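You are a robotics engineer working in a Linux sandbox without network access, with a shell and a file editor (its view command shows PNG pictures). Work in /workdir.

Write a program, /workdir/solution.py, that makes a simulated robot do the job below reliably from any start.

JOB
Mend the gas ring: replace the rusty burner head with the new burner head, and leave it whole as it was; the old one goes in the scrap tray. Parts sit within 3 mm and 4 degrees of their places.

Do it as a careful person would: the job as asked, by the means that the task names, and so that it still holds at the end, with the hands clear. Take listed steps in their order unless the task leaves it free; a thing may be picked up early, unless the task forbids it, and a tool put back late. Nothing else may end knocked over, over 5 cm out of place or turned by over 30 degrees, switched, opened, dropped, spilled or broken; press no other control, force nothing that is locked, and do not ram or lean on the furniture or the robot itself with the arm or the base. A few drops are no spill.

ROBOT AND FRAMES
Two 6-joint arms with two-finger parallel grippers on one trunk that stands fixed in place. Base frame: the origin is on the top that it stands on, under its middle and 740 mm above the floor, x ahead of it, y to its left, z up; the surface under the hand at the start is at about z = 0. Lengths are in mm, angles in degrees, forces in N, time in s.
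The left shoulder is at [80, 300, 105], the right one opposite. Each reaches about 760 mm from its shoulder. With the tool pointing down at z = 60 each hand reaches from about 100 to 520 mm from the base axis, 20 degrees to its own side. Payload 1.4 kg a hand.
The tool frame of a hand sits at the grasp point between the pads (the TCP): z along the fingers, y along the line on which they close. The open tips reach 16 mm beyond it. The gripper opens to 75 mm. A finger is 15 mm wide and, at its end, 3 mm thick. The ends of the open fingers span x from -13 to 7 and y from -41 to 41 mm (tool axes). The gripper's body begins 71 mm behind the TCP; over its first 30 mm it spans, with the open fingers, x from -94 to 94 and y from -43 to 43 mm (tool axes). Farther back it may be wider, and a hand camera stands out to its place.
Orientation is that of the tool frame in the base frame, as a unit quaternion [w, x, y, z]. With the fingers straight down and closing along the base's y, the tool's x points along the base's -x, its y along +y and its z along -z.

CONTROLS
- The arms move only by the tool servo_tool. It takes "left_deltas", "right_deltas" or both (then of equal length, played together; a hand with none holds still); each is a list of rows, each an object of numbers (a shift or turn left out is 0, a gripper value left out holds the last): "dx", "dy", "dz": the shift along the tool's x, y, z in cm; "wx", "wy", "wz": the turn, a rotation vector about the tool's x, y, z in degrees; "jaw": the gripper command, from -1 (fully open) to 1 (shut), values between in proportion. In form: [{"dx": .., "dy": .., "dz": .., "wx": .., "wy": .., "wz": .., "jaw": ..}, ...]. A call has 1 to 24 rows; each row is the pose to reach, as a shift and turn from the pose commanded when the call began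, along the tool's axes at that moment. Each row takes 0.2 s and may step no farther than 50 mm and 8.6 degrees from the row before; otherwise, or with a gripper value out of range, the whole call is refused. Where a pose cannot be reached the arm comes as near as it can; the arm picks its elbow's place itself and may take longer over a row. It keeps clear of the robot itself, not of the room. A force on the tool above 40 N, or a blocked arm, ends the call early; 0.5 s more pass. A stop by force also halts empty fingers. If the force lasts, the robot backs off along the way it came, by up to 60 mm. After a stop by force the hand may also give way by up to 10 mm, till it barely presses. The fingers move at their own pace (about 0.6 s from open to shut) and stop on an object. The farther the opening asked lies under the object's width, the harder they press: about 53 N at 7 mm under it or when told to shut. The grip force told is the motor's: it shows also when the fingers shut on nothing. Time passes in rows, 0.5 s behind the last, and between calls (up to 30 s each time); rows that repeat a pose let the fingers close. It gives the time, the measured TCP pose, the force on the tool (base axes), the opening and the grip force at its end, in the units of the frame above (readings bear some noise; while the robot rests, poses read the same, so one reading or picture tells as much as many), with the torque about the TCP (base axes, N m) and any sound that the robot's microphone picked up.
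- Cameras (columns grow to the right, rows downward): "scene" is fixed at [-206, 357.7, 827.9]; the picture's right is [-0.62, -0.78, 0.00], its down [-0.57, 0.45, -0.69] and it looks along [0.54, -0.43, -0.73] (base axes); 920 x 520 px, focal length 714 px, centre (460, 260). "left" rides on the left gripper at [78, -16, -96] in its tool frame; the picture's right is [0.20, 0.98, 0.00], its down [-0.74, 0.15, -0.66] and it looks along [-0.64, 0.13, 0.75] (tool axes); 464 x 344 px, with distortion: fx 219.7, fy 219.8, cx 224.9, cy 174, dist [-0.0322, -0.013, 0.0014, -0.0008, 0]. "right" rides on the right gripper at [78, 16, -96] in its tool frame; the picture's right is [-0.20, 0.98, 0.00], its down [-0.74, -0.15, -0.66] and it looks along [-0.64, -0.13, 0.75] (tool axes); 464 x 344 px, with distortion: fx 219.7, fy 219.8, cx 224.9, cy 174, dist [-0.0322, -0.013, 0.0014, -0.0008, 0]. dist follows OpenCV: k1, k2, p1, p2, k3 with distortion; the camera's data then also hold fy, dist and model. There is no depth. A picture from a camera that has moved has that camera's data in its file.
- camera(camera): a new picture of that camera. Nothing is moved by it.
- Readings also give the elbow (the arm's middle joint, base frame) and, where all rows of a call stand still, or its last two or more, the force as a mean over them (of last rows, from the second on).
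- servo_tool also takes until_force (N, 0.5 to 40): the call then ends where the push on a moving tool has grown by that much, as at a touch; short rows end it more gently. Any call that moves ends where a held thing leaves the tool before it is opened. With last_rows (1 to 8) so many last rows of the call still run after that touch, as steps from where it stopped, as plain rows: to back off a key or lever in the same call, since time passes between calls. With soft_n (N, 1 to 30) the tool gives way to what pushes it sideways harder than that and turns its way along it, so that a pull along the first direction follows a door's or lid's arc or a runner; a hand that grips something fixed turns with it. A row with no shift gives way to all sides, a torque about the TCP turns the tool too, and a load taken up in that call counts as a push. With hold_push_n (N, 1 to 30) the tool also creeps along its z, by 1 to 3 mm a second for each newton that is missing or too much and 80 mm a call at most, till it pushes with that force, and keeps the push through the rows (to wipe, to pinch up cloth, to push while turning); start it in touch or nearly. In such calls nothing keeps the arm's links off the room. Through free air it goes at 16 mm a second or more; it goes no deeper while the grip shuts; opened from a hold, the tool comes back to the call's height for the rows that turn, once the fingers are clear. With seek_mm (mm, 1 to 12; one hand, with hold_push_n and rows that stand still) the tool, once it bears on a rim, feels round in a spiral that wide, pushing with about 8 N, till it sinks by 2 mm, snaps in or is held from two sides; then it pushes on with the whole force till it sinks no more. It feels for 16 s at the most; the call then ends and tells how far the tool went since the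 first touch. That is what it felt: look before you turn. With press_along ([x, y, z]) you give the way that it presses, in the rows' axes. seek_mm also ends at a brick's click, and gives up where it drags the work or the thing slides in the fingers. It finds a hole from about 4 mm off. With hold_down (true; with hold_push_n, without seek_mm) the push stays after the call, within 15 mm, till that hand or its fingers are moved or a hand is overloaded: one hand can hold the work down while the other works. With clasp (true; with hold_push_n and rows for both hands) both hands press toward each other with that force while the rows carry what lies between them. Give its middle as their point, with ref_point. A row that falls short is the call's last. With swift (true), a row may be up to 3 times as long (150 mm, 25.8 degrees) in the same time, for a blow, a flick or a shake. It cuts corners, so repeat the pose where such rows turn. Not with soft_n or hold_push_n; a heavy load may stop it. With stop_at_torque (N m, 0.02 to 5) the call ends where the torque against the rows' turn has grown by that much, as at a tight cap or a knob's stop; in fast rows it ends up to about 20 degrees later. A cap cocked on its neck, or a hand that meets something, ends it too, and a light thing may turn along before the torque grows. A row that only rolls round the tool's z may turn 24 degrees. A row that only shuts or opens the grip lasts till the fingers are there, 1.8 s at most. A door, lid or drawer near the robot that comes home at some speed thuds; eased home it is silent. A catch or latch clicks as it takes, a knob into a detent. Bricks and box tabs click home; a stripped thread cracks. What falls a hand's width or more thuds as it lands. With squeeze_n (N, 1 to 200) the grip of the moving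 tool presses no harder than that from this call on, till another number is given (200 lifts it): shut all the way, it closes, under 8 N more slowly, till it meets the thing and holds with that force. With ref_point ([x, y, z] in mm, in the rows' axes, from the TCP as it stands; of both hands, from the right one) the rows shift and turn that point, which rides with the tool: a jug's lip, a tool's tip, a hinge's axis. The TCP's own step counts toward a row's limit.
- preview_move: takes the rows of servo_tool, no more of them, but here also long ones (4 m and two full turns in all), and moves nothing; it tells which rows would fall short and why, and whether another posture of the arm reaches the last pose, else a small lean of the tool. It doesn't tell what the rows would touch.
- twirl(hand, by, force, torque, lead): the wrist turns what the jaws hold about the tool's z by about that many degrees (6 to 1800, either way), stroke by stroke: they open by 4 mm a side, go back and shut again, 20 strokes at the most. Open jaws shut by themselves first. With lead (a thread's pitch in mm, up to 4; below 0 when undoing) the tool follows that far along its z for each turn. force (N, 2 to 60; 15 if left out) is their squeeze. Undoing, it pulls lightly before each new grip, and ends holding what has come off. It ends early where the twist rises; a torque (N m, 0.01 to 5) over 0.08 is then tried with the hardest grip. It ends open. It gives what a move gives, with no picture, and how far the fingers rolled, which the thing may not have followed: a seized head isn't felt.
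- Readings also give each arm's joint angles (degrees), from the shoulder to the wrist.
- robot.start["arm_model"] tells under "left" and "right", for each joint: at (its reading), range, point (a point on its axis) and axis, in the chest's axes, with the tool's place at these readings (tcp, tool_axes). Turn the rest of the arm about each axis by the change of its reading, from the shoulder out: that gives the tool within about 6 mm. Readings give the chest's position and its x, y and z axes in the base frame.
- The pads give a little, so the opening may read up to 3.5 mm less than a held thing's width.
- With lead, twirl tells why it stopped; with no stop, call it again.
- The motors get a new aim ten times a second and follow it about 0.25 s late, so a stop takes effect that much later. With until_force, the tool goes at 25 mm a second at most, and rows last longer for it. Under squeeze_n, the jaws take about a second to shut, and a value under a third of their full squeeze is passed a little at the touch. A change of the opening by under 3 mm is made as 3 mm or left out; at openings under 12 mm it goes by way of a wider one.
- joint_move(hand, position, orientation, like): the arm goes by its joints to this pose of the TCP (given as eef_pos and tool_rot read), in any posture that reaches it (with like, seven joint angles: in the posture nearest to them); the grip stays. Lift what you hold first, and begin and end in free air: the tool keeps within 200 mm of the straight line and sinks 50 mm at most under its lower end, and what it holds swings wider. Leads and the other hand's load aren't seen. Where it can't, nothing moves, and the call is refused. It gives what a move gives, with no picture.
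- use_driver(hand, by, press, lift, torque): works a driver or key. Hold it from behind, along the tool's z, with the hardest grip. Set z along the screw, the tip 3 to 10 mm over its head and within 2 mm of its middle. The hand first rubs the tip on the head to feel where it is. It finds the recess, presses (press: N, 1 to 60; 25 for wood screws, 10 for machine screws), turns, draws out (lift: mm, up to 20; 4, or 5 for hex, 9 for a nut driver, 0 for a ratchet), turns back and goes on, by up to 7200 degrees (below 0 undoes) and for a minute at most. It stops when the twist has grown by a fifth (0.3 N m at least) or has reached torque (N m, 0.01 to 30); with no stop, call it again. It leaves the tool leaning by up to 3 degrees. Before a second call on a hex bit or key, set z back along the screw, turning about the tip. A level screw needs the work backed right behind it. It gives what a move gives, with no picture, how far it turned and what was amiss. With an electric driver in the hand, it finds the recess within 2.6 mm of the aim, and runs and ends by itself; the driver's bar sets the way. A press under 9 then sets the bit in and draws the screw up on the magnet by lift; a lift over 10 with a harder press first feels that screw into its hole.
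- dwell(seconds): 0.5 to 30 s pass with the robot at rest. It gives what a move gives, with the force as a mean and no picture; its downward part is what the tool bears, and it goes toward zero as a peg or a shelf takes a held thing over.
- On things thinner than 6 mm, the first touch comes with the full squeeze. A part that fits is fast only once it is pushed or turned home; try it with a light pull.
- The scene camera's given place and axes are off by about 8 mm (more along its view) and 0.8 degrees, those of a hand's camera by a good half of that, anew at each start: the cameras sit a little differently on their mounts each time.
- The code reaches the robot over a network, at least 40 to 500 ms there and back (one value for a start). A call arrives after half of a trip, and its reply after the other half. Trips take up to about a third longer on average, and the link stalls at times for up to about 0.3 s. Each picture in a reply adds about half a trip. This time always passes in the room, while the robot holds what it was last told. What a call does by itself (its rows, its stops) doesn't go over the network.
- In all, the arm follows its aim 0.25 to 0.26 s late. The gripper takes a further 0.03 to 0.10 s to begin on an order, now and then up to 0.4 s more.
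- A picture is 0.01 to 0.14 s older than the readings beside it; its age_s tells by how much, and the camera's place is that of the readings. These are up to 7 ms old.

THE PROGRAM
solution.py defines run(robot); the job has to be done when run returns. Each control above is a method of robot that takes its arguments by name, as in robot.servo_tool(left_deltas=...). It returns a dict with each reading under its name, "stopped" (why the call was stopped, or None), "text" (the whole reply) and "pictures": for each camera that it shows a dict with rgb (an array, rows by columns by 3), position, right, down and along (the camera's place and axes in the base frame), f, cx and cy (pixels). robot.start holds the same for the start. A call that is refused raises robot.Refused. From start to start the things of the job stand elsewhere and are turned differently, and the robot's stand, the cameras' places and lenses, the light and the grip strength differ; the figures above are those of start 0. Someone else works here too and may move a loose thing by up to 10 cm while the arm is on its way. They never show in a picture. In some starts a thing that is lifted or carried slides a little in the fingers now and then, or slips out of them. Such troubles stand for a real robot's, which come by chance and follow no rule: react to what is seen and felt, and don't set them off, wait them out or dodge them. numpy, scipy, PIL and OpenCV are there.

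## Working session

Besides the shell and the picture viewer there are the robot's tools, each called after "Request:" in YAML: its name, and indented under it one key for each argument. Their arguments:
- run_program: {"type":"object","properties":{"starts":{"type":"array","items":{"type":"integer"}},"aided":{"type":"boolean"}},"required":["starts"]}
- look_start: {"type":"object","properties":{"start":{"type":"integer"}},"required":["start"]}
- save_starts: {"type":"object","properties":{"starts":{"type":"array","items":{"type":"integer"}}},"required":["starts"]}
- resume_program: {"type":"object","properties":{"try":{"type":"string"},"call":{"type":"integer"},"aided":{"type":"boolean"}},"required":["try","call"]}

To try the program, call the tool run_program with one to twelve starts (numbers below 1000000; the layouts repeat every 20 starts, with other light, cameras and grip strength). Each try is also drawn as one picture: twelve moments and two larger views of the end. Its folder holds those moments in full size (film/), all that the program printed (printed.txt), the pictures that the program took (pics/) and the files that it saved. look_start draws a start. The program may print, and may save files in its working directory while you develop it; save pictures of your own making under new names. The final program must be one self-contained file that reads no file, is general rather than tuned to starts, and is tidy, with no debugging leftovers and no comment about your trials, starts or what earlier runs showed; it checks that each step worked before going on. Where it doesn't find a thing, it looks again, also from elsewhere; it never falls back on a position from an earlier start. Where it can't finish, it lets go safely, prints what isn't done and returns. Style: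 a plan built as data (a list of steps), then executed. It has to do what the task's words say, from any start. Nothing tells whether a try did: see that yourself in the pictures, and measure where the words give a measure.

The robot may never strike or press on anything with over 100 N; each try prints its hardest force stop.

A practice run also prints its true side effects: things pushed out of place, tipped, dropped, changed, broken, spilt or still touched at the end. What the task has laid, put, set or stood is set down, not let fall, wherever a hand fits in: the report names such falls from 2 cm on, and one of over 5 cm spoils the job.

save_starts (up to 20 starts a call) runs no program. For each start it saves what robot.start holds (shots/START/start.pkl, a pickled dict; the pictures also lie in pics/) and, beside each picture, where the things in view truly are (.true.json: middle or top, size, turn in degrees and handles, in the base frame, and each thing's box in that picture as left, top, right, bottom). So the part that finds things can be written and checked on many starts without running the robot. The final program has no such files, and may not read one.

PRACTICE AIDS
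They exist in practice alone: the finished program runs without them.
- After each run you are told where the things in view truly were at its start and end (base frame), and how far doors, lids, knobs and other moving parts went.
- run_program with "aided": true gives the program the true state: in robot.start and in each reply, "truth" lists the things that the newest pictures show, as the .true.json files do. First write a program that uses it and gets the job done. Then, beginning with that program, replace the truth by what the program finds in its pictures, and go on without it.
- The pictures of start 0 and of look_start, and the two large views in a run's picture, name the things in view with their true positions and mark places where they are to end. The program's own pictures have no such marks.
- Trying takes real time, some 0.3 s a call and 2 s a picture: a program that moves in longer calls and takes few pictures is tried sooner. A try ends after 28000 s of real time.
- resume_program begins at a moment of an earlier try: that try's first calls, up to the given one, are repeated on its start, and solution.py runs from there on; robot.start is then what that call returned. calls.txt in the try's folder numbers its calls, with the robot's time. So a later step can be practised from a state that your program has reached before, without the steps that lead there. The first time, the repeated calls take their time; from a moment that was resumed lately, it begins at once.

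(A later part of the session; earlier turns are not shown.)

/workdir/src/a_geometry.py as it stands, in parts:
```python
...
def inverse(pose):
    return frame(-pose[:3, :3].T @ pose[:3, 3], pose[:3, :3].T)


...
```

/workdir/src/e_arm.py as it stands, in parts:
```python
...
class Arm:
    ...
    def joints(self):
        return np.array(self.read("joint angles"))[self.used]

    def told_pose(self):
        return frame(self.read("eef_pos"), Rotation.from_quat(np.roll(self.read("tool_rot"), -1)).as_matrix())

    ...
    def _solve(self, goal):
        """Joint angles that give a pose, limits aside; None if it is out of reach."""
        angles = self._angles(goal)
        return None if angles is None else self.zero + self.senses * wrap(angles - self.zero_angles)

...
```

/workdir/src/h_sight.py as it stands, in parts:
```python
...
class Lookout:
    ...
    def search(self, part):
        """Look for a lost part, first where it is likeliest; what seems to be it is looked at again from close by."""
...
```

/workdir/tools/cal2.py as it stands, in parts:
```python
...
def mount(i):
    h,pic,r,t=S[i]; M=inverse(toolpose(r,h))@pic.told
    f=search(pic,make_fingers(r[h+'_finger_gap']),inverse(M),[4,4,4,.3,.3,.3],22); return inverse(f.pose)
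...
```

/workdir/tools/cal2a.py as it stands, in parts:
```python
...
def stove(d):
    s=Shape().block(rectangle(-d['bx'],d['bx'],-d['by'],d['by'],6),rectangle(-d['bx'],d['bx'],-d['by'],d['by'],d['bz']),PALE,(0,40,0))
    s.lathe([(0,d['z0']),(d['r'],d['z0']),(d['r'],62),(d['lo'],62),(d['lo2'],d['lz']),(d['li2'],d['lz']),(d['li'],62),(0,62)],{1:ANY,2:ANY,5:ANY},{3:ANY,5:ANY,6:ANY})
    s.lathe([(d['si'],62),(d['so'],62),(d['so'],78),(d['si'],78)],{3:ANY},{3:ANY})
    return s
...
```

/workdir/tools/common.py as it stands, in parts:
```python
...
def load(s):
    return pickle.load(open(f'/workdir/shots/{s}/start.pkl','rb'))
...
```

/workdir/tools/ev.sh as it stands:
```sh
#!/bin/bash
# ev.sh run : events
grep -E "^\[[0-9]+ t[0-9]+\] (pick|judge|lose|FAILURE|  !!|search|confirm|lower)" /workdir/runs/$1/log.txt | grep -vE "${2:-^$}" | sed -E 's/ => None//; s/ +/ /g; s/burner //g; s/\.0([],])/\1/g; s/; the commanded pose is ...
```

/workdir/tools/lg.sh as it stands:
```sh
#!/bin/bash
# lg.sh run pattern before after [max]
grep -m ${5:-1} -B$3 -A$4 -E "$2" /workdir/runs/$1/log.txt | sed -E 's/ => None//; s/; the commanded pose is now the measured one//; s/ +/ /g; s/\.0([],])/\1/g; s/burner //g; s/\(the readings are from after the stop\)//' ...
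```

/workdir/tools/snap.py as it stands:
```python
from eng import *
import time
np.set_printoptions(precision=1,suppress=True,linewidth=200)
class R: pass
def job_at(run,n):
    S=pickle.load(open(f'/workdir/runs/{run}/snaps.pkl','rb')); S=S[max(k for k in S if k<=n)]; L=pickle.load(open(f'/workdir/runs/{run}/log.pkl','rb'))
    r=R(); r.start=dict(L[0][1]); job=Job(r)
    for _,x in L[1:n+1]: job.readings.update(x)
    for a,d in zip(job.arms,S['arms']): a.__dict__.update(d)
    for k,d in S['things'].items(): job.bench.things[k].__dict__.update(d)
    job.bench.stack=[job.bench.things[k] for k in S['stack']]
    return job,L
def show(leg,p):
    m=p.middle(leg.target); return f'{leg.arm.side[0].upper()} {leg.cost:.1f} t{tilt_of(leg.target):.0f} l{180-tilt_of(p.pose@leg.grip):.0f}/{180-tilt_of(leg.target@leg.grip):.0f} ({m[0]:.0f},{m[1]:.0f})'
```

```bash
cd /workdir && tools/ev.sh 016_start42 | sed -n 8,70p; tools/lg.sh 016_start42 "FAILURE" 34 0
```

```text
[92 t123] lower left [532. 395. 0.] yaw123.1 tilt0.0 => 1.88 at [514.4 421.8 28. ] F[-3.7, -0.6, -2.3] gap 14.8
[98 t128] judge flame ring standing [533.5 395.4 7.5] tilt 1 
[115 t153] pick rusty head scrap tray => right 
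[131 t172] lower right [ 358.2 -350.4 4. ] yaw19.5 tilt0.0 => 3.86 at [ 357.9 -350.3 49.3] F[0.1, 0.4, -4.3] gap 47.3
[138 t178] judge rusty head FALLEN [ 367.2 -353.6 17.3] tilt 2 
[152 t193] pick new head gas ring => right 
[184 t219] FAILURE in put the new head could not be lined up with the gas ring
[192 t229] lower right [ 412. -181. 0.] yaw-15.6 tilt0.0 => -0.24 at [ 411.8 -182.2 41.1] F[-1, 0.3, 0.2] gap 47.1
[199 t236] judge new head standing [ 413.2 -182.9 16.5] tilt 1 
[213 t248] pick new head gas ring => right 
[244 t274] FAILURE in put the new head could not be lined up with the gas ring
[251 t284] lower right [ 412. -181. 0.] yaw-0.0 tilt0.0 => 0.46 at [ 409.2 -182.4 42.3] F[0.4, -0.5, -1.8] gap 47.1
[257 t289] judge new head standing [ 411.4 -182.4 16.5] tilt 1 
[268 t299] pick new head gas ring => right 
[302 t327] FAILURE in put the new head could not be lined up with the gas ring
[304 t332] !! servo_tool stopped in row 18 (right hand): the held thing left the tool {}
[304 t332] FAILURE in go the right arm was stopped: stopped in row 18 (right hand): the held thing left the tool
[304 t332] lose new head [ 419.2 -171.1 32.7] yaw1.0 tilt2.1 
[311 t344] judge new head standing [ 378.4 -103.9 16.5] tilt 2 
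[311 t344] confirm new head => True 
[311 t344] search new head 
[330 t371] lose new head [ 368.8 -107.8 0. ] yaw1.0 tilt0.0 
[330 t371] FAILURE in line_up the new head was not where it had been
[353 t456] !! servo_tool None {'right hand out of reach, approached as far as the arm can': "row 10 (row 10: the arm would meet the robot's body; short by 13.0 mm and 4.0 degrees)"}
[353 t456] FAILURE in go the right hand did not get where it was to go
[362 t479] judge new head standing [ 378.5 -104.9 16.5] tilt 2 
[362 t479] confirm new head => True 
[362 t479] search new head 
[377 t506] pick new head gas ring => left 
[388 t519] lower left [350.5 122.7 62. ] yaw1.2 tilt0.0 => 9.72 at [349.4 123.5 114.1] F[-0.6, 0.9, -3] gap 45.8
[389 t520] FAILURE in put the new head did not go down to its place
[399 t531] lower left [112. 83. 0.] yaw-2.5 tilt0.0 => -4.46 at [110.1 83.3 37.6] F[-0.2, -0.7, -0.4] gap 45.8
[406 t538] judge new head standing [106.7 83.8 16.5] tilt 1 
[417 t549] pick new head gas ring => left 
[428 t562] lower left [344.6 118.5 62. ] yaw79.4 tilt0.0 => 1.04 at [342. 117.3 106.1] F[1, -1, -1] gap 47.1
[434 t568] judge new head seated [ 0. 0.1 1.2 -0.2 -0.1 0. ] tilt 0 
[453 t590] pick flame ring gas ring => left 
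[465 t604] lower left [348. 121.3 86. ] yaw78.6 tilt0.0 => 3.14 at [329.1 95.8 113.3] F[-0.8, 0.2, -1.6] gap 15.1
[471 t610] judge flame ring seated [-1.4 0.3 0.7 -0.2 -0.1 0. ] tilt 0 
[490 t632] pick cap gas ring => left 
[492 t635] !! servo_tool stopped in row 7 (left hand): the held thing left the tool {}
[492 t635] FAILURE in go the left arm was stopped: stopped in row 7 (left hand): the held thing left the tool
[492 t635] lose cap [280.7 348.7 80.5] yaw72.5 tilt0.4 
[499 t649] judge cap FALLEN [197.3 426.5 11. ] tilt 179 
[499 t649] confirm cap => True 
[499 t649] search cap 
[517 t680] pick cap None => left 
[526 t703] lower left [ 218.2 -105.3 21.9] yaw-95.6 tilt100.0 => 4.23 at [ 211.7 -106.1 32.1] F[-1.2, 0.7, -1.1] gap 36.4
[532 t709] lose cap [ 218.2 -105.3 21.9] yaw-68.4 tilt100.0 
[539 t732] judge cap FALLEN [216.7 -92.7 19.1] tilt 87 
[539 t732] confirm cap => True 
[539 t732] search cap 
[552 t752] pick cap None => right 
[558 t761] lower right [ 220. -109. 0.] yaw-59.9 tilt0.0 => -1.82 at [ 225.5 -112.4 24.5] F[-0.2, -0.7, 0.7] gap 36.1
[564 t767] lose cap [ 220. -109. 0.] yaw-65.9 tilt0.0 
[568 t780] judge cap standing [212.6 -98.9 11. ] tilt 1 
[568 t780] confirm cap => True 
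[568 t780] search cap 
[588 t815] pick cap gas ring => left 
[598 t826] lower left [349.4 119.2 88. ] yaw-27.1 tilt0.0 => 1.48 at [352.2 118.1 116.8] F[-0.6, 0.6, 0.9] gap 36.7
[605 t832] judge cap seated [ 0.8 -0.6 1.1 -3.2 -0.7 0. ] tilt 3 
[623 t854] pick pan support gas ring => left 
[631 t864] lower left [352.6 118.6 62. ] yaw77.7 tilt0.0 => 0.42 at [329.9 152.6 122.2] F[0.2, -0.4, 1.8] gap 4.7
[138 t178] next_leg new head gas ring left,right => Leg(2.4 right lean 24 -> gas ring tilt 0) 
[139 t179] jaws 62 => 62.40 at [ 356. -350.8 82.3] F[-0.1, -0.4, -1.4] gap 62.4
[140 t182] go right [ 397.1 -129.1 80.1] yaw-152.8 tilt156.0 at [ 398.9 -129.7 82. ] F[-1.2, -0.6, -0.9] gap 62.4
[141 t182] recognise right new head => True Fit(0.74 n173 w110) [360.7 -98.6 0. ] yaw0.0 tilt0.0 resid [-0.5 -0.7 0.9 -0.6 -0.1 0. ] 
[141 t182] next_leg new head gas ring right => Leg(2.4 right lean 24 -> gas ring tilt 0) 
[142 t184] jaws 62 => 62.40 at [ 399.4 -129.4 80.2] F[-0.6, -0.8, 0] gap 62.4
[143 t185] go right [ 357.4 -100.9 58.1] yaw-145.8 tilt156.0 at [359.3 -99.6 67.5] F[0.6, 0.1, -0.2] gap 62.4
[146 t188] settle [ 357.4 -100.9 58.1] yaw-145.8 tilt156.0 1.50 => 1.40 
[147 t188] recognise right new head => True Fit(0.74 n199 w74) [363.1 -96.2 0. ] yaw0.0 tilt0.0 resid [-0.7 -0.4 0.8 -0.1 -0.1 0. ] 
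[147 t188] line_up new head gas ring => right,[-3.3 -2.2 41.9] yaw-145.8 tilt156.0 
[149 t190] settle [359.8 -98.5 41.9] yaw-145.8 tilt156.0 1.60 3 => 0.50 
[150 t192] jaws 0 => 47.10 at [360.2 -97.9 42. ] F[0.7, -1, 1.3] gap 47.1
[152 t193] measure_load right Fit(0.70 n177 w59) [ 354.8 -102.6 12.7] yaw-0.0 tilt1.9 held [14. -0.3 38.9] gap 47.1 
[152 t193] pick new head gas ring => right 
[152 t193] onward right gas ring => Leg(2.4 right lean 23 -> gas ring tilt 0) 
[154 t198] go right [359.4 110. 138.3] yaw-126.5 tilt156.8 at [363.3 109. 143.9] F[1.9, 3.1, -1.9] gap 47.1
[155 t198] measure_load right Fit(0.62 n178 w57) [365.5 111. 102.6] yaw18.9 tilt1.0 held [14. -0.3 38.9] gap 47.1 
[155 t198] recognise right gas ring => True Fit(0.91 n293 w51) [357.5 119.4 0. ] yaw81.0 tilt0.0 resid [ 0.2 -0.2 -0.1 -0.3 -0.3 0. ] 
[159 t202] settle [356.1 117.3 127.3] yaw-125.5 tilt156.8 => 1.15 
[160 t202] measure_load right Fit(0.62 n177 w62) [357. 120.2 85.5] yaw20.5 tilt0.1 held [14. -0.3 38.9] gap 47.1 
[160 t202] recognise right gas ring => True Fit(0.88 n304 w59) [362. 122.2 0. ] yaw81.1 tilt0.0 resid [ 0.2 -0.1 -0.2 -0.1 -0.2 0.1] 
[164 t205] settle [360.6 120.1 127.3] yaw-125.5 tilt156.8 => 3.08 
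[165 t205] measure_load right Fit(0.64 n178 w67) [363.9 121.2 83.7] yaw20.3 tilt0.2 held [14. -0.3 38.9] gap 47.1 
[165 t205] recognise right gas ring => True Fit(0.92 n305 w79) [358.1 121.8 0. ] yaw81.4 tilt0.0 resid [ 0.1 -0.1 0.2 -0.2 -0.2 -0.1] 
[169 t209] settle [356.7 119.7 127.3] yaw-125.1 tilt156.8 => 4.19 
[170 t209] measure_load right Fit(0.64 n178 w59) [359.3 123.3 90. ] yaw20.7 tilt0.8 held [14. -0.3 38.9] gap 47.1 
[170 t209] recognise right gas ring => True Fit(0.93 n288 w66) [363.1 120.9 0. ] yaw80.7 tilt0.0 resid [ 0.1 -0.2 -0.3 -0.2 -0.1 0.1] 
[174 t212] settle [361.6 118.9 127.3] yaw-125.8 tilt156.8 => 1.74 
[175 t212] measure_load right Fit(0.64 n178 w59) [362.7 121.7 87.5] yaw20.1 tilt0.0 held [14. -0.3 38.9] gap 47.1 
[175 t212] recognise right gas ring => True Fit(0.93 n293 w70) [359.2 122.2 0. ] yaw81.2 tilt0.0 resid [ 0. -0. 0. -0.1 -0.1 -0. ] 
[179 t216] settle [357.7 120.1 127.3] yaw-125.3 tilt156.8 => 3.08 
[180 t216] measure_load right Fit(0.61 n177 w57) [359.8 121.8 83. ] yaw20.6 tilt0.1 held [14. -0.3 38.9] gap 47.1 
[180 t216] recognise right gas ring => True Fit(0.89 n300 w63) [364.4 121.7 0. ] yaw80.8 tilt0.0 resid [ 0. -0. -0.1 0.1 -0. 0. ] 
[184 t219] settle [363. 119.6 127.3] yaw-125.7 tilt156.8 => 3.17 
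[184 t219] FAILURE in put the new head could not be lined up with the gas ring
```

```bash
cd /workdir/tools && export OMP_NUM_THREADS=1 OPENBLAS_NUM_THREADS=1 && cat > /tmp/t2.py <<'E'
import sys; sys.path.insert(0,'/workdir/tools')
from snap import *
np.set_printoptions(precision=2)
run,lo,hi,side=sys.argv[1],int(sys.argv[2]),int(sys.argv[3]),sys.argv[4]
job,L=job_at(run,lo); F=pickle.load(open(f'/workdir/runs/{run}/fits.pkl','rb'))
a=[x for x in job.arms if x.side==side][0]; S=job.bench.stove.pose; ref=None
for n in range(lo+1,hi):
    before=a.told_pose(); k,r=L[n]; job.readings.update(r)
    if k=='servo_tool':
        row=r['_args'][side+'_deltas'][-1]; ask=before[:3,:3]@np.array([row.get(x,0)*10 for x in('dx','dy','dz')])
        print(n,len(r['_args'][side+'_deltas']),'ask',ask.round(1),'got',(a.told_pose()-before)[:3,3].round(1),'q',a.joints())
    for f in F:
        if f[0]==n and f[1][0]=='stove':
            if ref is None: ref=a.told_pose()@a.mount@f[2]
            true=ref@inverse(f[2])@inverse(a.mount); q=a._solve(true)
            print('      true-told',(true-a.told_pose())[:3,3].round(1),'dq',q-a._solve(a.told_pose()),'age',r['pictures'][side].get('age_s'))
E
python /tmp/t2.py 016_start42 152 185 right
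```

```text
153 3 ask [ 0.3  0.2 32.2] got [ 0.   1.1 32.4] q [ 33.9   6.1 107.5  48.   91.   -0.2]
154 12 ask [ 15.2 210.9  57.1] got [ 19.  209.9  63.3] q [53.6 48.8 29.9 80.6 91.7  0.3]
      true-told [ 0. -0.  0.] dq [ 0.  0. -0.  0.  0. -0.] age 0.115
156 3 ask [ -7.1   7.9 -16.9] got [ -7.5   7.8 -22.7] q [54.6 47.7 37.2 75.7 90.9  0.1]
157 1 ask [0.4 0.1 5.8] got [ 1.4 -1.9  4.8] q [54.2 46.  39.2 74.4 90.6  0.1]
158 1 ask [-1.  2.  1.] got [-2.8  2.7  6.1] q [54.7 46.2 37.6 75.3 90.8  0.4]
159 1 ask [ 1.8 -0.7 -5.1] got [ 0.9 -0.3 -5.2] q [54.6 46.4 38.4 74.7 90.9  0.3]
      true-told [-5.4 -3.   0.9] dq [ 0.43 -2.55  4.35 -1.85  0.43  0.44] age 0.121
161 1 ask [ 5.9  2.9 -0.1] got [6.1 2.1 0.6] q [54.1 48.5 34.4 76.3 90.6  0. ]
162 1 ask [-0.2  0.8 -0.7] got [-1.6  2.5 -0.7] q [54.4 50.1 31.7 77.8 90.4  0.1]
163 1 ask [ 1.4 -1.7  0. ] got [ 3.6 -3.2 -4. ] q [53.8 50.  32.7 77.3 90.3 -0.2]
164 1 ask [-2.2  1.5  4. ] got [-0.7  0.3  2.2] q [54.  49.2 33.7 76.7 90.7 -0.1]
      true-told [-1.1 -3.4 -1.1] dq [-0.07 -1.84  3.64 -1.68  0.27  0.28] age 0.125
166 1 ask [-5.8  0.4  2.6] got [-7.7  1.8  3.5] q [54.8 46.8 37.4 74.8 90.5  0. ]
167 1 ask [ 1.9 -1.4 -0.9] got [ 0.3 -0.5  4.6] q [54.8 47.3 35.3 76.2 90.7  0.1]
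168 1 ask [ 1.6 -0.9 -5.5] got [  1.2  -1.6 -10.7] q [54.5 47.1 38.3 74.4 90.3 -0.1]
169 1 ask [0.4 0.7 5.2] got [0.8 1.6 9.4] q [54.7 47.1 36.1 75.4 90.9  0. ]
      true-told [-5.7 -1.5  0.5] dq [ 0.47 -1.91  3.31 -1.29  0.18  0.33] age 0.131
171 1 ask [ 4.  -2.  -4.8] got [ 5.5 -3.5 -2.9] q [53.8 47.6 35.8 75.6 90.5 -0.1]
172 1 ask [-1.5  1.5 -1.9] got [-1.2  1.2 -3.5] q [54.1 48.  35.8 75.6 90.8  0. ]
173 1 ask [-0.3  0.3  1.6] got [ 0.3 -0.3  0.4] q [54.  48.  35.7 75.7 90.6  0. ]
174 1 ask [-0.6  0.6  1.2] got [-1.2  1.1  3.1] q [54.2 48.2 34.6 76.3 90.7  0.1]
      true-told [-1.8 -3.2 -0.2] dq [ 0.01 -1.93  3.55 -1.59  0.23  0.22] age 0.115
176 1 ask [-3.3  0.6 -1.9] got [-2.6  0.2 -9.3] q [54.3 47.4 38.2 74.2 90.3  0.1]
177 1 ask [-0.7  0.4  7.4] got [-0.7  0.7 12.9] q [54.6 47.  36.2 75.4 90.8  0.2]
178 1 ask [ 0.  -0.3 -5.5] got [-1.2 -0.1 -6.2] q [54.7 47.  37.5 74.8 90.8 -0.1]
179 1 ask [ 1.2 -0.2  0.7] got [ 1.5 -1.1 -1.9] q [54.4 46.5 39.  73.8 90.6  0. ]
      true-told [-7.2 -2.5  0.4] dq [ 0.64 -2.79  4.87 -2.11  0.49  0.49] age 0.128
181 1 ask [5.  0.7 2.6] got [2.5 2.3 8. ] q [54.3 48.6 33.2 76.9 90.6  0.2]
182 1 ask [ 2.5 -1.6 -5.4] got [ 4.3 -2.2 -7.4] q [53.8 48.6 34.9 75.6 90.4 -0.1]
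183 1 ask [-1.8  0.6  2. ] got [-1.4  1.1  3.6] q [54.1 49.2 33.  76.9 90.6 -0.3]
184 1 ask [-0.4 -0.5 -1.6] got [-1.1 -0.4 -4.1] q [54.  49.4 33.4 76.8 90.4 -0.3]
```

```bash
cd /workdir && cat > tools/aimstat.py <<'E'
import re,sys,glob,numpy as np
for f in sorted(sum((glob.glob(f'/workdir/runs/{p}*/log.txt') for p in sys.argv[1:]),[])):
    out=[]; cur=None
    for l in open(f):
        m=re.search(r'\] pick (.*) gas ring => (\w+)',l)
        if m: cur=[m[1].replace('burner ','')[:3],m[2][0].upper(),0]
        if cur and 'recognise' in l and 'gas ring' in l: cur[2]+=1
        m=re.search(r'\] lower \w+ \[\s*([-\d.]+)\s+([-\d.]+).* => ([-\d.]+)',l)
        if cur and m:
            r=np.hypot(float(m[1])-60,float(m[2])-(300 if cur[1]=='L' else -300)); out.append(f'{cur[0]} {cur[1]}{r:.0f} n{cur[2]} {float(m[3]):.1f}'); cur=None
        if cur and 'FAILURE' in l: out.append(f'{cur[0]} {cur[1]} n{cur[2]} FAIL'); cur=None
    print(f.split('/')[-2],' | '.join(out))
E
python tools/aimstat.py 012 013 014 016; tools/lg.sh 016_start42 "did not go down" 22 0;  python /tmp/t2.py 016_start42 377 389 left
```

```text
012_start16 
012_start17 
012_start19 
012_start24 
013_start16 new R456 n2 1.7 | fla L300 n3 1.0 | cap L300 n3 -0.1 | pan L298 n3 1.8
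013_start17 new L313 n2 1.3 | fla L306 n2 4.0 | cap L305 n2 -0.2 | fla L304 n2 2.0 | cap L305 n2 -0.2 | pan L306 n2 0.5
013_start19 new L281 n3 0.7 | fla L275 n2 5.2 | cap L277 n2 0.9 | pan L274 n2 1.9
014_start28 new R347 n2 0.9 | fla L358 n2 1.7 | cap R353 n3 -0.3 | pan R357 n4 0.4
014_start29 
014_start30 new L365 n2 1.2 | fla L370 n2 6.0 | fla L371 n2 3.3 | cap L n0 FAIL
014_start31 new L308 n3 0.7 | fla R459 n2 5.8 | cap L306 n2 -0.2 | pan L309 n4 0.4
016_start40 new L305 n2 0.7 | fla L299 n3 4.8 | cap L298 n2 -0.8 | pan L299 n3 0.6
016_start41 new R453 n2 0.8 | fla L357 n2 4.8 | cap R451 n4 0.7 | pan L358 n2 2.1
016_start42 new R n6 FAIL | new R n6 FAIL | new R n6 FAIL | new L340 n2 9.7 | new L338 n2 1.0 | fla L339 n2 3.1 | cap L n0 FAIL | cap L341 n2 1.5 | pan L344 n2 0.4
016_start43 new R426 n2 1.0 | fla L286 n2 1.7 | cap L286 n2 -0.2 | pan L286 n3 2.0
016_start44 new L280 n2 0.9 | fla L275 n2 4.2 | cap L276 n2 0.3 | pan L278 n2 0.3
016_start45 new R456 n4 1.2 | fla L306 n2 4.8 | cap L308 n2 0.8 | pan L305 n2 1.3
[363 t488] go right [ 295. -385.7 185. ] yaw160.0 tilt164.0 at [ 293.6 -386.8 184.7] F[-0.7, 1.7, -1.3] gap 74.6
[364 t488] jaws 62 => 61.60 at [293. 384.6 184.3] F[-0.2, 0.4, 0] gap 61.6
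[366 t496] go left [ 377.1 -103.1 80. ] yaw128.0 tilt164.0 at [ 378.3 -103.4 83.6] F[1.4, -1.8, -0.5] gap 61.6
[367 t496] recognise left new head => True Fit(0.67 n207 w73) [ 370.4 -114. 0. ] yaw1.0 tilt0.0 resid [-1.1 1.3 2.5 -0.6 -0.2 -0.2] 
[367 t496] next_leg new head gas ring left => Leg(4.7 left lean 24 -> gas ring tilt 0) 
[368 t497] jaws 62 => 61.60 at [ 378.4 -102.2 81.4] F[-0.6, -0.3, 0.5] gap 61.6
[369 t499] go left [ 367.1 -111.9 58.1] yaw146.5 tilt156.0 at [ 368.3 -111.9 61.4] F[0.2, -0.1, -1.1] gap 61.6
[370 t500] settle [ 367.1 -111.9 58.1] yaw146.5 tilt156.0 1.50 => 0.90 
[371 t500] recognise left new head => True Fit(0.65 n194 w61) [ 368.3 -111.9 0. ] yaw1.0 tilt0.0 resid [-1.1 0.4 1.2 -0.4 0.1 -1.1] 
[371 t500] line_up new head gas ring => left,[-3.3 2.2 41.9] yaw145.5 tilt156.0 
[374 t503] settle [ 365. -109.7 41.9] yaw146.5 tilt156.0 1.60 3 => 1.01 
[375 t505] jaws 0 => 45.80 at [ 366.4 -110.2 42.5] F[-0.4, -0.1, -0.2] gap 45.8
[377 t506] measure_load left Fit(0.57 n167 w46) [ 364.8 -103.1 11.3] yaw1.3 tilt2.1 held [14.1 -0.1 39.6] gap 45.8 
[377 t506] pick new head gas ring => left 
[377 t506] onward left gas ring => Leg(2.0 left lean 24 -> gas ring tilt 0) 
[379 t511] go left [360. 125.1 138.9] yaw149.2 tilt156.3 at [360. 124.3 131. ] F[1.5, -0.7, -2.1] gap 45.8
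[380 t511] measure_load left Fit(0.55 n166 w43) [362. 122.4 89.1] yaw3.8 tilt1.2 held [14.1 -0.1 39.6] gap 45.8 
[380 t511] recognise left gas ring => True Fit(0.47 n279 w20) [350.6 123.4 0. ] yaw78.4 tilt0.0 resid [ 0.6 0.6 1.1 0.9 -0.9 -0.9] 
[384 t515] settle [348. 125. 127.9] yaw146.5 tilt156.3 => 1.14 
[385 t515] measure_load left Fit(0.54 n167 w44) [351.2 123.1 87.1] yaw0.9 tilt0.5 held [14.1 -0.1 39.6] gap 45.8 
[385 t515] recognise left gas ring => True Fit(0.47 n290 w39) [350.5 122.7 0. ] yaw78.4 tilt0.0 resid [ 0.4 1.1 0.8 1.3 -0.5 -1.5] 
[388 t519] lower left [350.5 122.7 62. ] yaw1.2 tilt0.0 => 9.72 at [349.4 123.5 114.1] F[-0.6, 0.9, -3] gap 45.8
[389 t520] FAILURE in put the new head did not go down to its place
378 2 ask [ 0.2 -0.2 19.1] got [ 0.5 -0.3 20.8] q [54.1 46.9 50.1 64.9 97.1 20.4]
379 13 ask [ -3.6 224.   66.5] got [ -3.7 223.4  59.3] q [29.8  5.6 96.9 56.6 87.5  0.9]
      true-told [ 0. -0.  0.] dq [-0.  0. -0.  0.  0.  0.] age 0.108
381 2 ask [-11.1   0.4  -2.8] got [-13.    0.1  -3.2] q [ 31.6   3.2 100.2  55.7  88.3  -1.3]
382 1 ask [1.9 0.3 0.4] got [ 0.4  0.7 -0.1] q [ 31.4   3.3 100.2  55.7  88.3  -1.5]
383 1 ask [ 1.5 -0.4  0.5] got [ 0.2 -0.1  0.1] q [ 31.4   3.  100.6  55.3  88.2  -1.5]
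384 1 ask [ 1.3 -0.3  0.4] got [ 1.5 -0.3  1.9] q [ 31.3   3.  100.1  55.3  88.2  -1.6]
      true-told [-0.4 -0.   1. ] dq [ 0.29 -0.59  0.5  -0.49  0.74  0.84] age 0.111
386 7 ask [ -0.4  -0.6 -26.6] got [  2.3  -2.1 -15.6] q [ 31.5   3.5 103.1  51.6  88.3  -1.5]
387 1 ask [ 0.1 -0.1 -2.5] got [0.2 0.7 0. ] q [ 31.4   3.1 103.8  51.   88.3  -1.6]
388 3 ask [ 0.2 -0.1 11.1] got [-1.5  0.1  0.6] q [ 31.5   3.3 103.2  51.8  88.4  -1.5]
```

```bash
cd /workdir/tools && export OMP_NUM_THREADS=1 OPENBLAS_NUM_THREADS=1 && cat showfit.py | head -30; python showfit.py 016_start42 385 425; grep -E "recognise left gas|calibrate" ../runs/016_start42/log.txt | cut -c1-150
```

```text
from eng import *
# showfit.py run call[:name] ... : last fit at these calls
run=sys.argv[1]; _,L,F=next(runs(run)); ims=[]
def shp(n):
    if isinstance(n,tuple):
        b=Bench([]); b.stack=[b.things[x] for x in n[1]]; return b.shape_of(b.stove)
    return SH[n]
for a in sys.argv[2:]:
    c,_,nm=a.partition(':'); c=int(c); rep=L[c][1]; h=list(rep['pictures'])[0]; pic=Picture(rep['pictures'][h])
    gap=next(r[h+'_finger_gap'] for _,r in L[c::-1] if h+'_finger_gap' in r) if h!='scene' else 70
    xs=[x for x in F if x[0]==c and nm in str(x[1]) and (nm=='stove' or not nm or not isinstance(x[1],tuple))]
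    items=[(shp(x[1]),x[2],[(make_hand(gap) if n=='hand' else shp(n),p) for n,p in x[5]]) for x in xs[-1:]] if nm!='-' else []
    im=draw(pic,items,sc=int(__import__('os').environ.get('SC',1))); cv2.putText(im,a+(' %.2f'%xs[-1][3] if xs else ''),(3,15),0,0.5,(255,255,0),1); ims.append(im)
sheet(ims,int(__import__('os').environ.get('COLS',3)))
[0 t0] calibrate  => True Fit(0.90 n124 w100)
[0 t0] calibrate  => True Fit(0.92 n124 w88)
```

View /tmp/a.png

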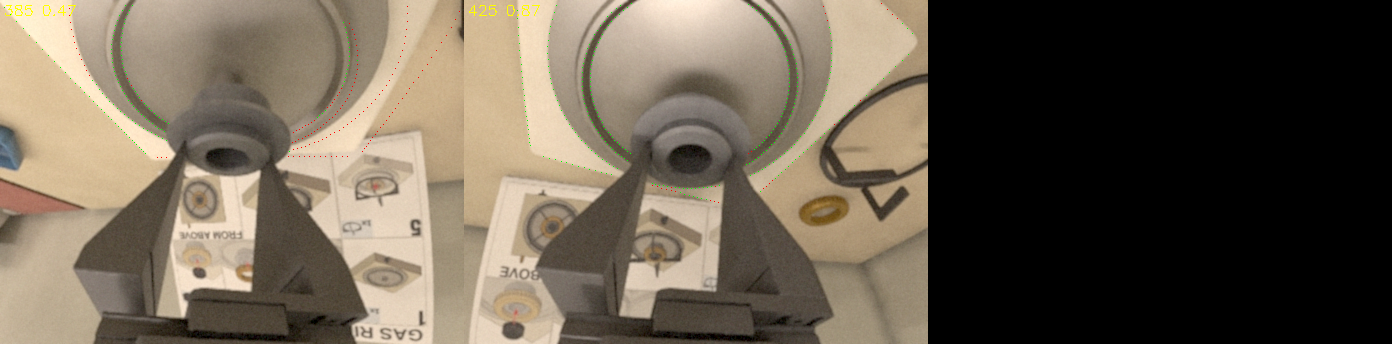

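```bash
cd /workdir && cat > tools/scores.py <<'E'
import re,sys,glob,numpy as np,collections
S=collections.defaultdict(list)
for f in sorted(sum((glob.glob(f'/workdir/runs/{p}*/log.txt') for p in sys.argv[1:]),[])):
    for l in open(f):
        m=re.search(r'^\[(\d+) .*\] recognise \w+\s+(.*) => (\w+) Fit\(([\d.]+) n(\d+)',l)
        if m: S[m[2]+' '+m[3]].append((float(m[4]),f.split('/')[-2][1:].replace('_start','/')+':'+m[1]))
        m=re.search(r'^\[(\d+) .*\] measure_load .* Fit\(([\d.]+) n(\d+).* gap ([\d.]+)',l)
        if m: S['load %d'%(round(float(m[4])/10.5))].append((float(m[2]),f.split('/')[-2][1:].replace('_start','/')+':'+m[1]))
for k,v in sorted(S.items()):
    v.sort(); print(k,len(v),np.percentile([x[0] for x in v],[5,25,50,90]).round(2),v[:5])
E
python tools/scores.py 013 014 016
```

```text
burner cap False 4 [0.33 0.35 0.36 0.39] [(0.32, '14/29:76'), (0.36, '14/29:86'), (0.37, '14/29:66'), (0.4, '14/29:56')]
burner cap True 35 [0.75 0.82 0.87 0.93] [(0.68, '14/29:99'), (0.71, '14/29:96'), (0.77, '14/30:373'), (0.77, '16/42:480'), (0.78, '16/42:484')]
flame ring False 3 [0.04 0.05 0.06 0.07] [(0.04, '13/17:490'), (0.06, '13/17:517'), (0.07, '13/17:468')]
flame ring True 60 [0.68 0.69 0.83 0.89] [(0.68, '14/29:201'), (0.68, '14/29:207'), (0.68, '14/29:235'), (0.68, '14/29:263'), (0.68, '14/29:294')]
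gas ring True 332 [0.68 0.74 0.78 0.89] [(0.47, '16/42:380'), (0.47, '16/42:385'), (0.49, '13/17:388'), (0.51, '13/17:263'), (0.51, '13/17:323')]
load 0 65 [0.68 0.83 0.87 0.94] [(0.64, '16/45:240'), (0.65, '16/43:224'), (0.66, '16/43:229'), (0.66, '16/43:232'), (0.74, '16/43:15')]
load 1 70 [0.67 0.74 0.82 0.86] [(0.49, '14/29:167'), (0.58, '14/29:164'), (0.65, '16/42:85'), (0.67, '13/16:80'), (0.67, '16/42:82')]
load 2 4 [0.85 0.86 0.86 0.88] [(0.85, '14/30:322'), (0.86, '14/30:308'), (0.87, '14/30:311'), (0.88, '14/30:316')]
load 3 75 [0.42 0.57 0.68 0.88] [(0.31, '16/42:52'), (0.36, '16/41:223'), (0.37, '13/19:284'), (0.39, '16/41:215'), (0.43, '14/28:322')]
load 4 112 [0.48 0.64 0.7  0.79] [(0.38, '13/16:117'), (0.38, '13/16:122'), (0.43, '13/19:148'), (0.43, '13/19:153'), (0.44, '13/19:140')]
load 5 21 [0.6  0.68 0.71 0.76] [(0.6, '16/45:133'), (0.6, '16/45:143'), (0.61, '16/45:138'), (0.62, '16/45:148'), (0.66, '14/30:176')]
new burner head False 1 [0.41 0.41 0.41 0.41] [(0.41, '16/42:330')]
new burner head True 35 [0.64 0.67 0.72 0.76] [(0.62, '16/42:321'), (0.63, '16/42:316'), (0.65, '16/42:325'), (0.65, '16/42:371'), (0.65, '16/42:413')]
pan support True 23 [0.88 0.95 0.95 0.97] [(0.86, '16/42:613'), (0.87, '16/42:616'), (0.94, '16/40:253'), (0.95, '13/16:245'), (0.95, '13/17:651')]
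rusty burner head True 27 [0.66 0.73 0.76 0.78] [(0.66, '14/30:143'), (0.66, '14/30:167'), (0.67, '14/30:136'), (0.7, '14/31:117'), (0.71, '14/30:160')]
scrap tray True 49 [0.7  0.78 0.9  0.99] [(0.62, '16/42:119'), (0.69, '16/45:111'), (0.7, '16/40:142'), (0.71, '13/19:140'), (0.72, '13/19:148')]
```

```bash
cd /workdir && tools/lg.sh 016_start42 "^\[330 .*FAILURE" 26 14 | cut -c1-200; cd tools; python showfit.py 016_start42 316 321 325 328:- 329:- 330
```

```text
[307 t336] jaws 75 => 74.60 at [ 415.4 -173.7 95.9] F[-0.3, -0.4, 0] gap 74.6
[308 t337] go right [ 396.5 -178.5 126.5] yaw-160.1 tilt168.0 at [ 396.9 -178.5 126.5] F[-1.3, -0.8, -0.6] gap 74.6
[309 t337] spot right new head => Fit(0.78 n211 w67) 
[310 t344] go right [ 354. -102.6 80.8] yaw166.1 tilt168.0 at [ 355. -103.6 80.3] F[0.9, 1.8, 0.8] gap 74.6
[311 t344] spot right new head => Fit(0.77 n213 w64) 
[311 t344] fit_near right new head [ 378. -108.6 -2. ] yaw-0.1 tilt0.7 16 10,10,3 => Fit(0.77 n212 w64) 
[311 t344] judge new head standing [ 378.4 -103.9 16.5] tilt 2 
[311 t344] confirm new head => True 
[311 t344] search new head 
[311 t344] plan new head,gas ring,flame ring,gas ring 4
[311 t344] next_leg new head gas ring left,right => Leg(2.5 left lean 16 -> gas ring tilt 0) 
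[312 t352] go right [ 295. -385.7 185. ] yaw160.0 tilt164.0 at [ 292.9 -384.1 184.7] F[0.4, 0.6, -0.6] gap 74.6
[313 t354] jaws 62 => 61.60 at [296.3 386.2 183.4] F[-0.8, 1.1, -0.5] gap 61.6
[315 t361] go left [ 376.9 -102. 80. ] yaw128.0 tilt164.0 at [376.4 -99.3 77.9] F[-0.7, 2, 0.9] gap 61.6
[316 t361] recognise left new head => True Fit(0.63 n210 w65) [ 364.3 -105.8 0. ] yaw1.0 tilt0.0 resid [ 0. -0.3 -1.1 0.7 0.9 0. ] 
[316 t361] next_leg new head gas ring left => Leg(1.6 left lean 16 -> gas ring tilt 0) 
[317 t362] jaws 62 => 61.60 at [ 378.1 -101.5 89.1] F[0.9, -1.6, -0.1] gap 61.6
[318 t363] go left [ 362.9 -103.9 58. ] yaw126.7 tilt164.0 at [ 363.9 -100.9 56.5] F[-1, 1.5, -0.2] gap 61.6
[320 t364] settle [ 362.9 -103.9 58. ] yaw126.7 tilt164.0 1.50 => 1.16 
[321 t364] recognise left new head => True Fit(0.62 n190 w55) [ 375.3 -116.2 0. ] yaw1.0 tilt0.0 resid [-3.6 3.4 4.8 -1. 0.3 -0. ] 
[323 t367] go left [ 373.9 -114.3 58. ] yaw126.7 tilt164.0 at [ 372.2 -114.1 61.6] F[1.6, -3.1, 1.2] gap 61.6
[324 t367] settle [ 373.9 -114.3 58. ] yaw126.7 tilt164.0 1.50 => 0.86 
[325 t367] recognise left new head => True Fit(0.65 n204 w81) [ 368.8 -107.8 0. ] yaw1.0 tilt0.0 resid [-0.6 0.3 0.4 0.1 0.7 -0.1] 
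[329 t371] settle [ 367.4 -105.9 58. ] yaw126.7 tilt164.0 1.50 => 2.45 
[330 t371] recognise left new head => False Fit(0.41 n202 w37) [ 368.8 -107.8 0. ] yaw1.0 tilt0.0 resid [ 2.6 -5.5 3.6 -3. -3.1 -1. ] 
[330 t371] lose new head [ 368.8 -107.8 0. ] yaw1.0 tilt0.0 
[330 t371] FAILURE in line_up the new head was not where it had been
[333 t379] go left [295. 385.3 185. ] yaw-160.0 tilt164.0 at [297.1 385.1 183.2] F[1.8, 0.8, 1.5] gap 61.6
[334 t384] go right [ 348.7 -123.1 126.5] yaw-148.5 tilt168.0 at [ 347.8 -124.1 126.8] F[0.5, 0.8, -0.1] gap 74.6
[335 t384] spot right new head 
[336 t389] go right [370.4 -55.5 186.5] yaw-141.7 tilt164.0 at [370.1 -55.3 186.5] F[-1.3, -1.4, -1] gap 74.6
[337 t389] spot right new head 
[338 t396] go right [ 279.2 -153.9 126.5] yaw-146.3 tilt168.0 at [ 280.4 -151.7 121.3] F[0.3, 0.4, -0.1] gap 74.6
[339 t396] spot right new head 
[340 t403] go right [ 295. -385.7 185. ] yaw160.0 tilt164.0 at [ 292.5 -383.7 186.6] F[-0.3, 0, -1.1] gap 74.6
[341 t404] jaws 75 => 74.60 at [297.2 385.4 183.2] F[0.2, 0.4, 0.1] gap 74.6
[342 t410] go left [355. -0.8 126.5] yaw-178.1 tilt168.0 at [355.6 0.1 128.4] F[0, 1.7, -0.8] gap 74.6
[343 t410] spot left new head 
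[344 t418] go left [295. 385.3 185. ] yaw-160.0 tilt164.0 at [295.4 380.9 184.4] F[0.5, 0.3, 0.5] gap 74.6
[346 t427] go right [453.4 -31.1 126.5] yaw-55.5 tilt164.2 at [456.5 -34.6 130.9] F[-0.7, -1.3, -0.5] gap 74.6
[347 t427] spot right new head Traceback (most recent call last):
  File "/workdir/tools/showfit.py", line 9, in <module>
    c,_,nm=a.partition(':'); c=int(c); rep=L[c][1]; h=list(rep['pictures'])[0]; pic=Picture(rep['pictures'][h])
                                                      ~~~~~~~~~~~~~~~~~~~~~^^^
IndexError: list index out of range
```

View /tmp/a.png

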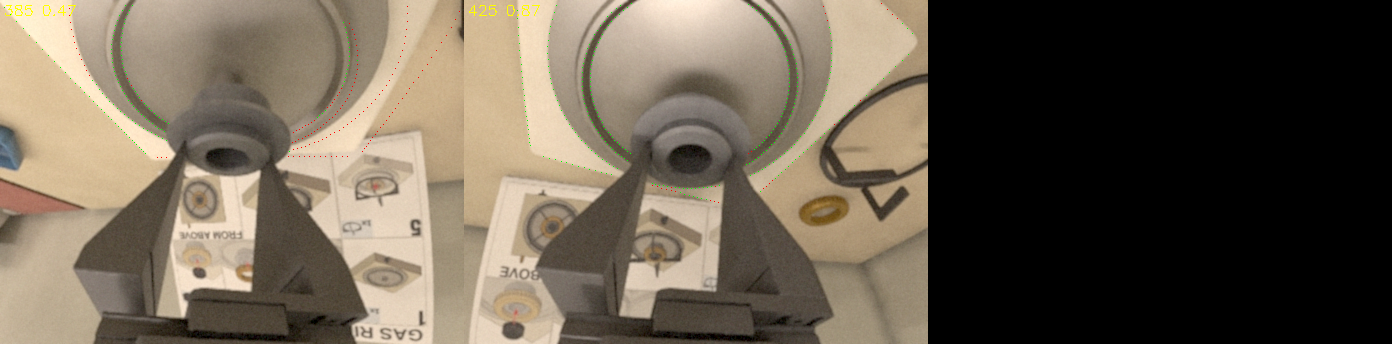

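```bash
cd /workdir/tools; export OMP_NUM_THREADS=1 OPENBLAS_NUM_THREADS=1; python showfit.py 016_start42 316 321 330 335 337 339;  ./lg.sh 016_start42 "^\[347 .*spot" 0 24 | cut -c1-200
```

```text
[347 t427] spot right new head 
[349 t439] go right [ 295. -385.7 185. ] yaw160.0 tilt164.0 at [ 294.4 -383.9 182.5] F[-2, 1.5, -2] gap 74.6
[350 t445] go left [315. 10.4 126.5] yaw179.0 tilt168.0 at [315.3 13.5 125.9] F[-1.5, 1.5, -1.6] gap 74.6
[351 t445] spot left new head 
[352 t454] go left [295. 385.3 185. ] yaw-160.0 tilt164.0 at [293.5 384.9 184. ] F[-1, -1.3, -2.1] gap 74.6
[353 t456] !! servo_tool None {'right hand out of reach, approached as far as the arm can': "row 10 (row 10: the arm would meet the robot's body; short by 13.0 mm and 4.0 degrees)"}
[353 t456] FAILURE in go the right hand did not get where it was to go
[354 t459] go right [ 348.7 -123.1 126.5] yaw-148.5 tilt168.0 at [ 349.3 -120.2 124.4] F[-0.4, -0.5, -0.9] gap 74.6
[355 t459] spot right new head 
[357 t466] go right [370.4 -55.5 186.5] yaw-141.7 tilt164.0 at [370.1 -55.5 186.1] F[-1.2, -0.7, -1.7] gap 74.6
[358 t466] spot right new head 
[359 t473] go right [ 279.6 -144.5 126.5] yaw-144.6 tilt168.0 at [ 282.3 -144.4 126. ] F[-1.1, -0.7, -0.3] gap 74.6
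[360 t473] spot right new head => Fit(0.76 n217 w24) 
[361 t479] go right [356.4 -95.5 83.2] yaw166.8 tilt168.0 at [354.4 -95.6 82. ] F[-1.1, 0.3, -0.6] gap 74.6
[362 t479] spot right new head => Fit(0.75 n215 w57) 
[362 t479] fit_near right new head [ 380.3 -101.4 0.4] yaw0.2 tilt1.1 16 10,10,3 => Fit(0.75 n215 w56) 
[362 t479] judge new head standing [ 378.5 -104.9 16.5] tilt 2 
[362 t479] confirm new head => True 
[362 t479] search new head 
[362 t479] plan new head,gas ring,flame ring,gas ring 4
[362 t479] next_leg new head gas ring left,right => Leg(2.9 left lean 16 -> gas ring tilt 0) 
[363 t488] go right [ 295. -385.7 185. ] yaw160.0 tilt164.0 at [ 293.6 -386.8 184.7] F[-0.7, 1.7, -1.3] gap 74.6
[364 t488] jaws 62 => 61.60 at [293. 384.6 184.3] F[-0.2, 0.4, 0] gap 61.6
[366 t496] go left [ 377.1 -103.1 80. ] yaw128.0 tilt164.0 at [ 378.3 -103.4 83.6] F[1.4, -1.8, -0.5] gap 61.6
[367 t496] recognise left new head => True Fit(0.67 n207 w73) [ 370.4 -114. 0. ] yaw1.0 tilt0.0 resid [-1.1 1.3 2.5 -0.6 -0.2 -0.2] 
```

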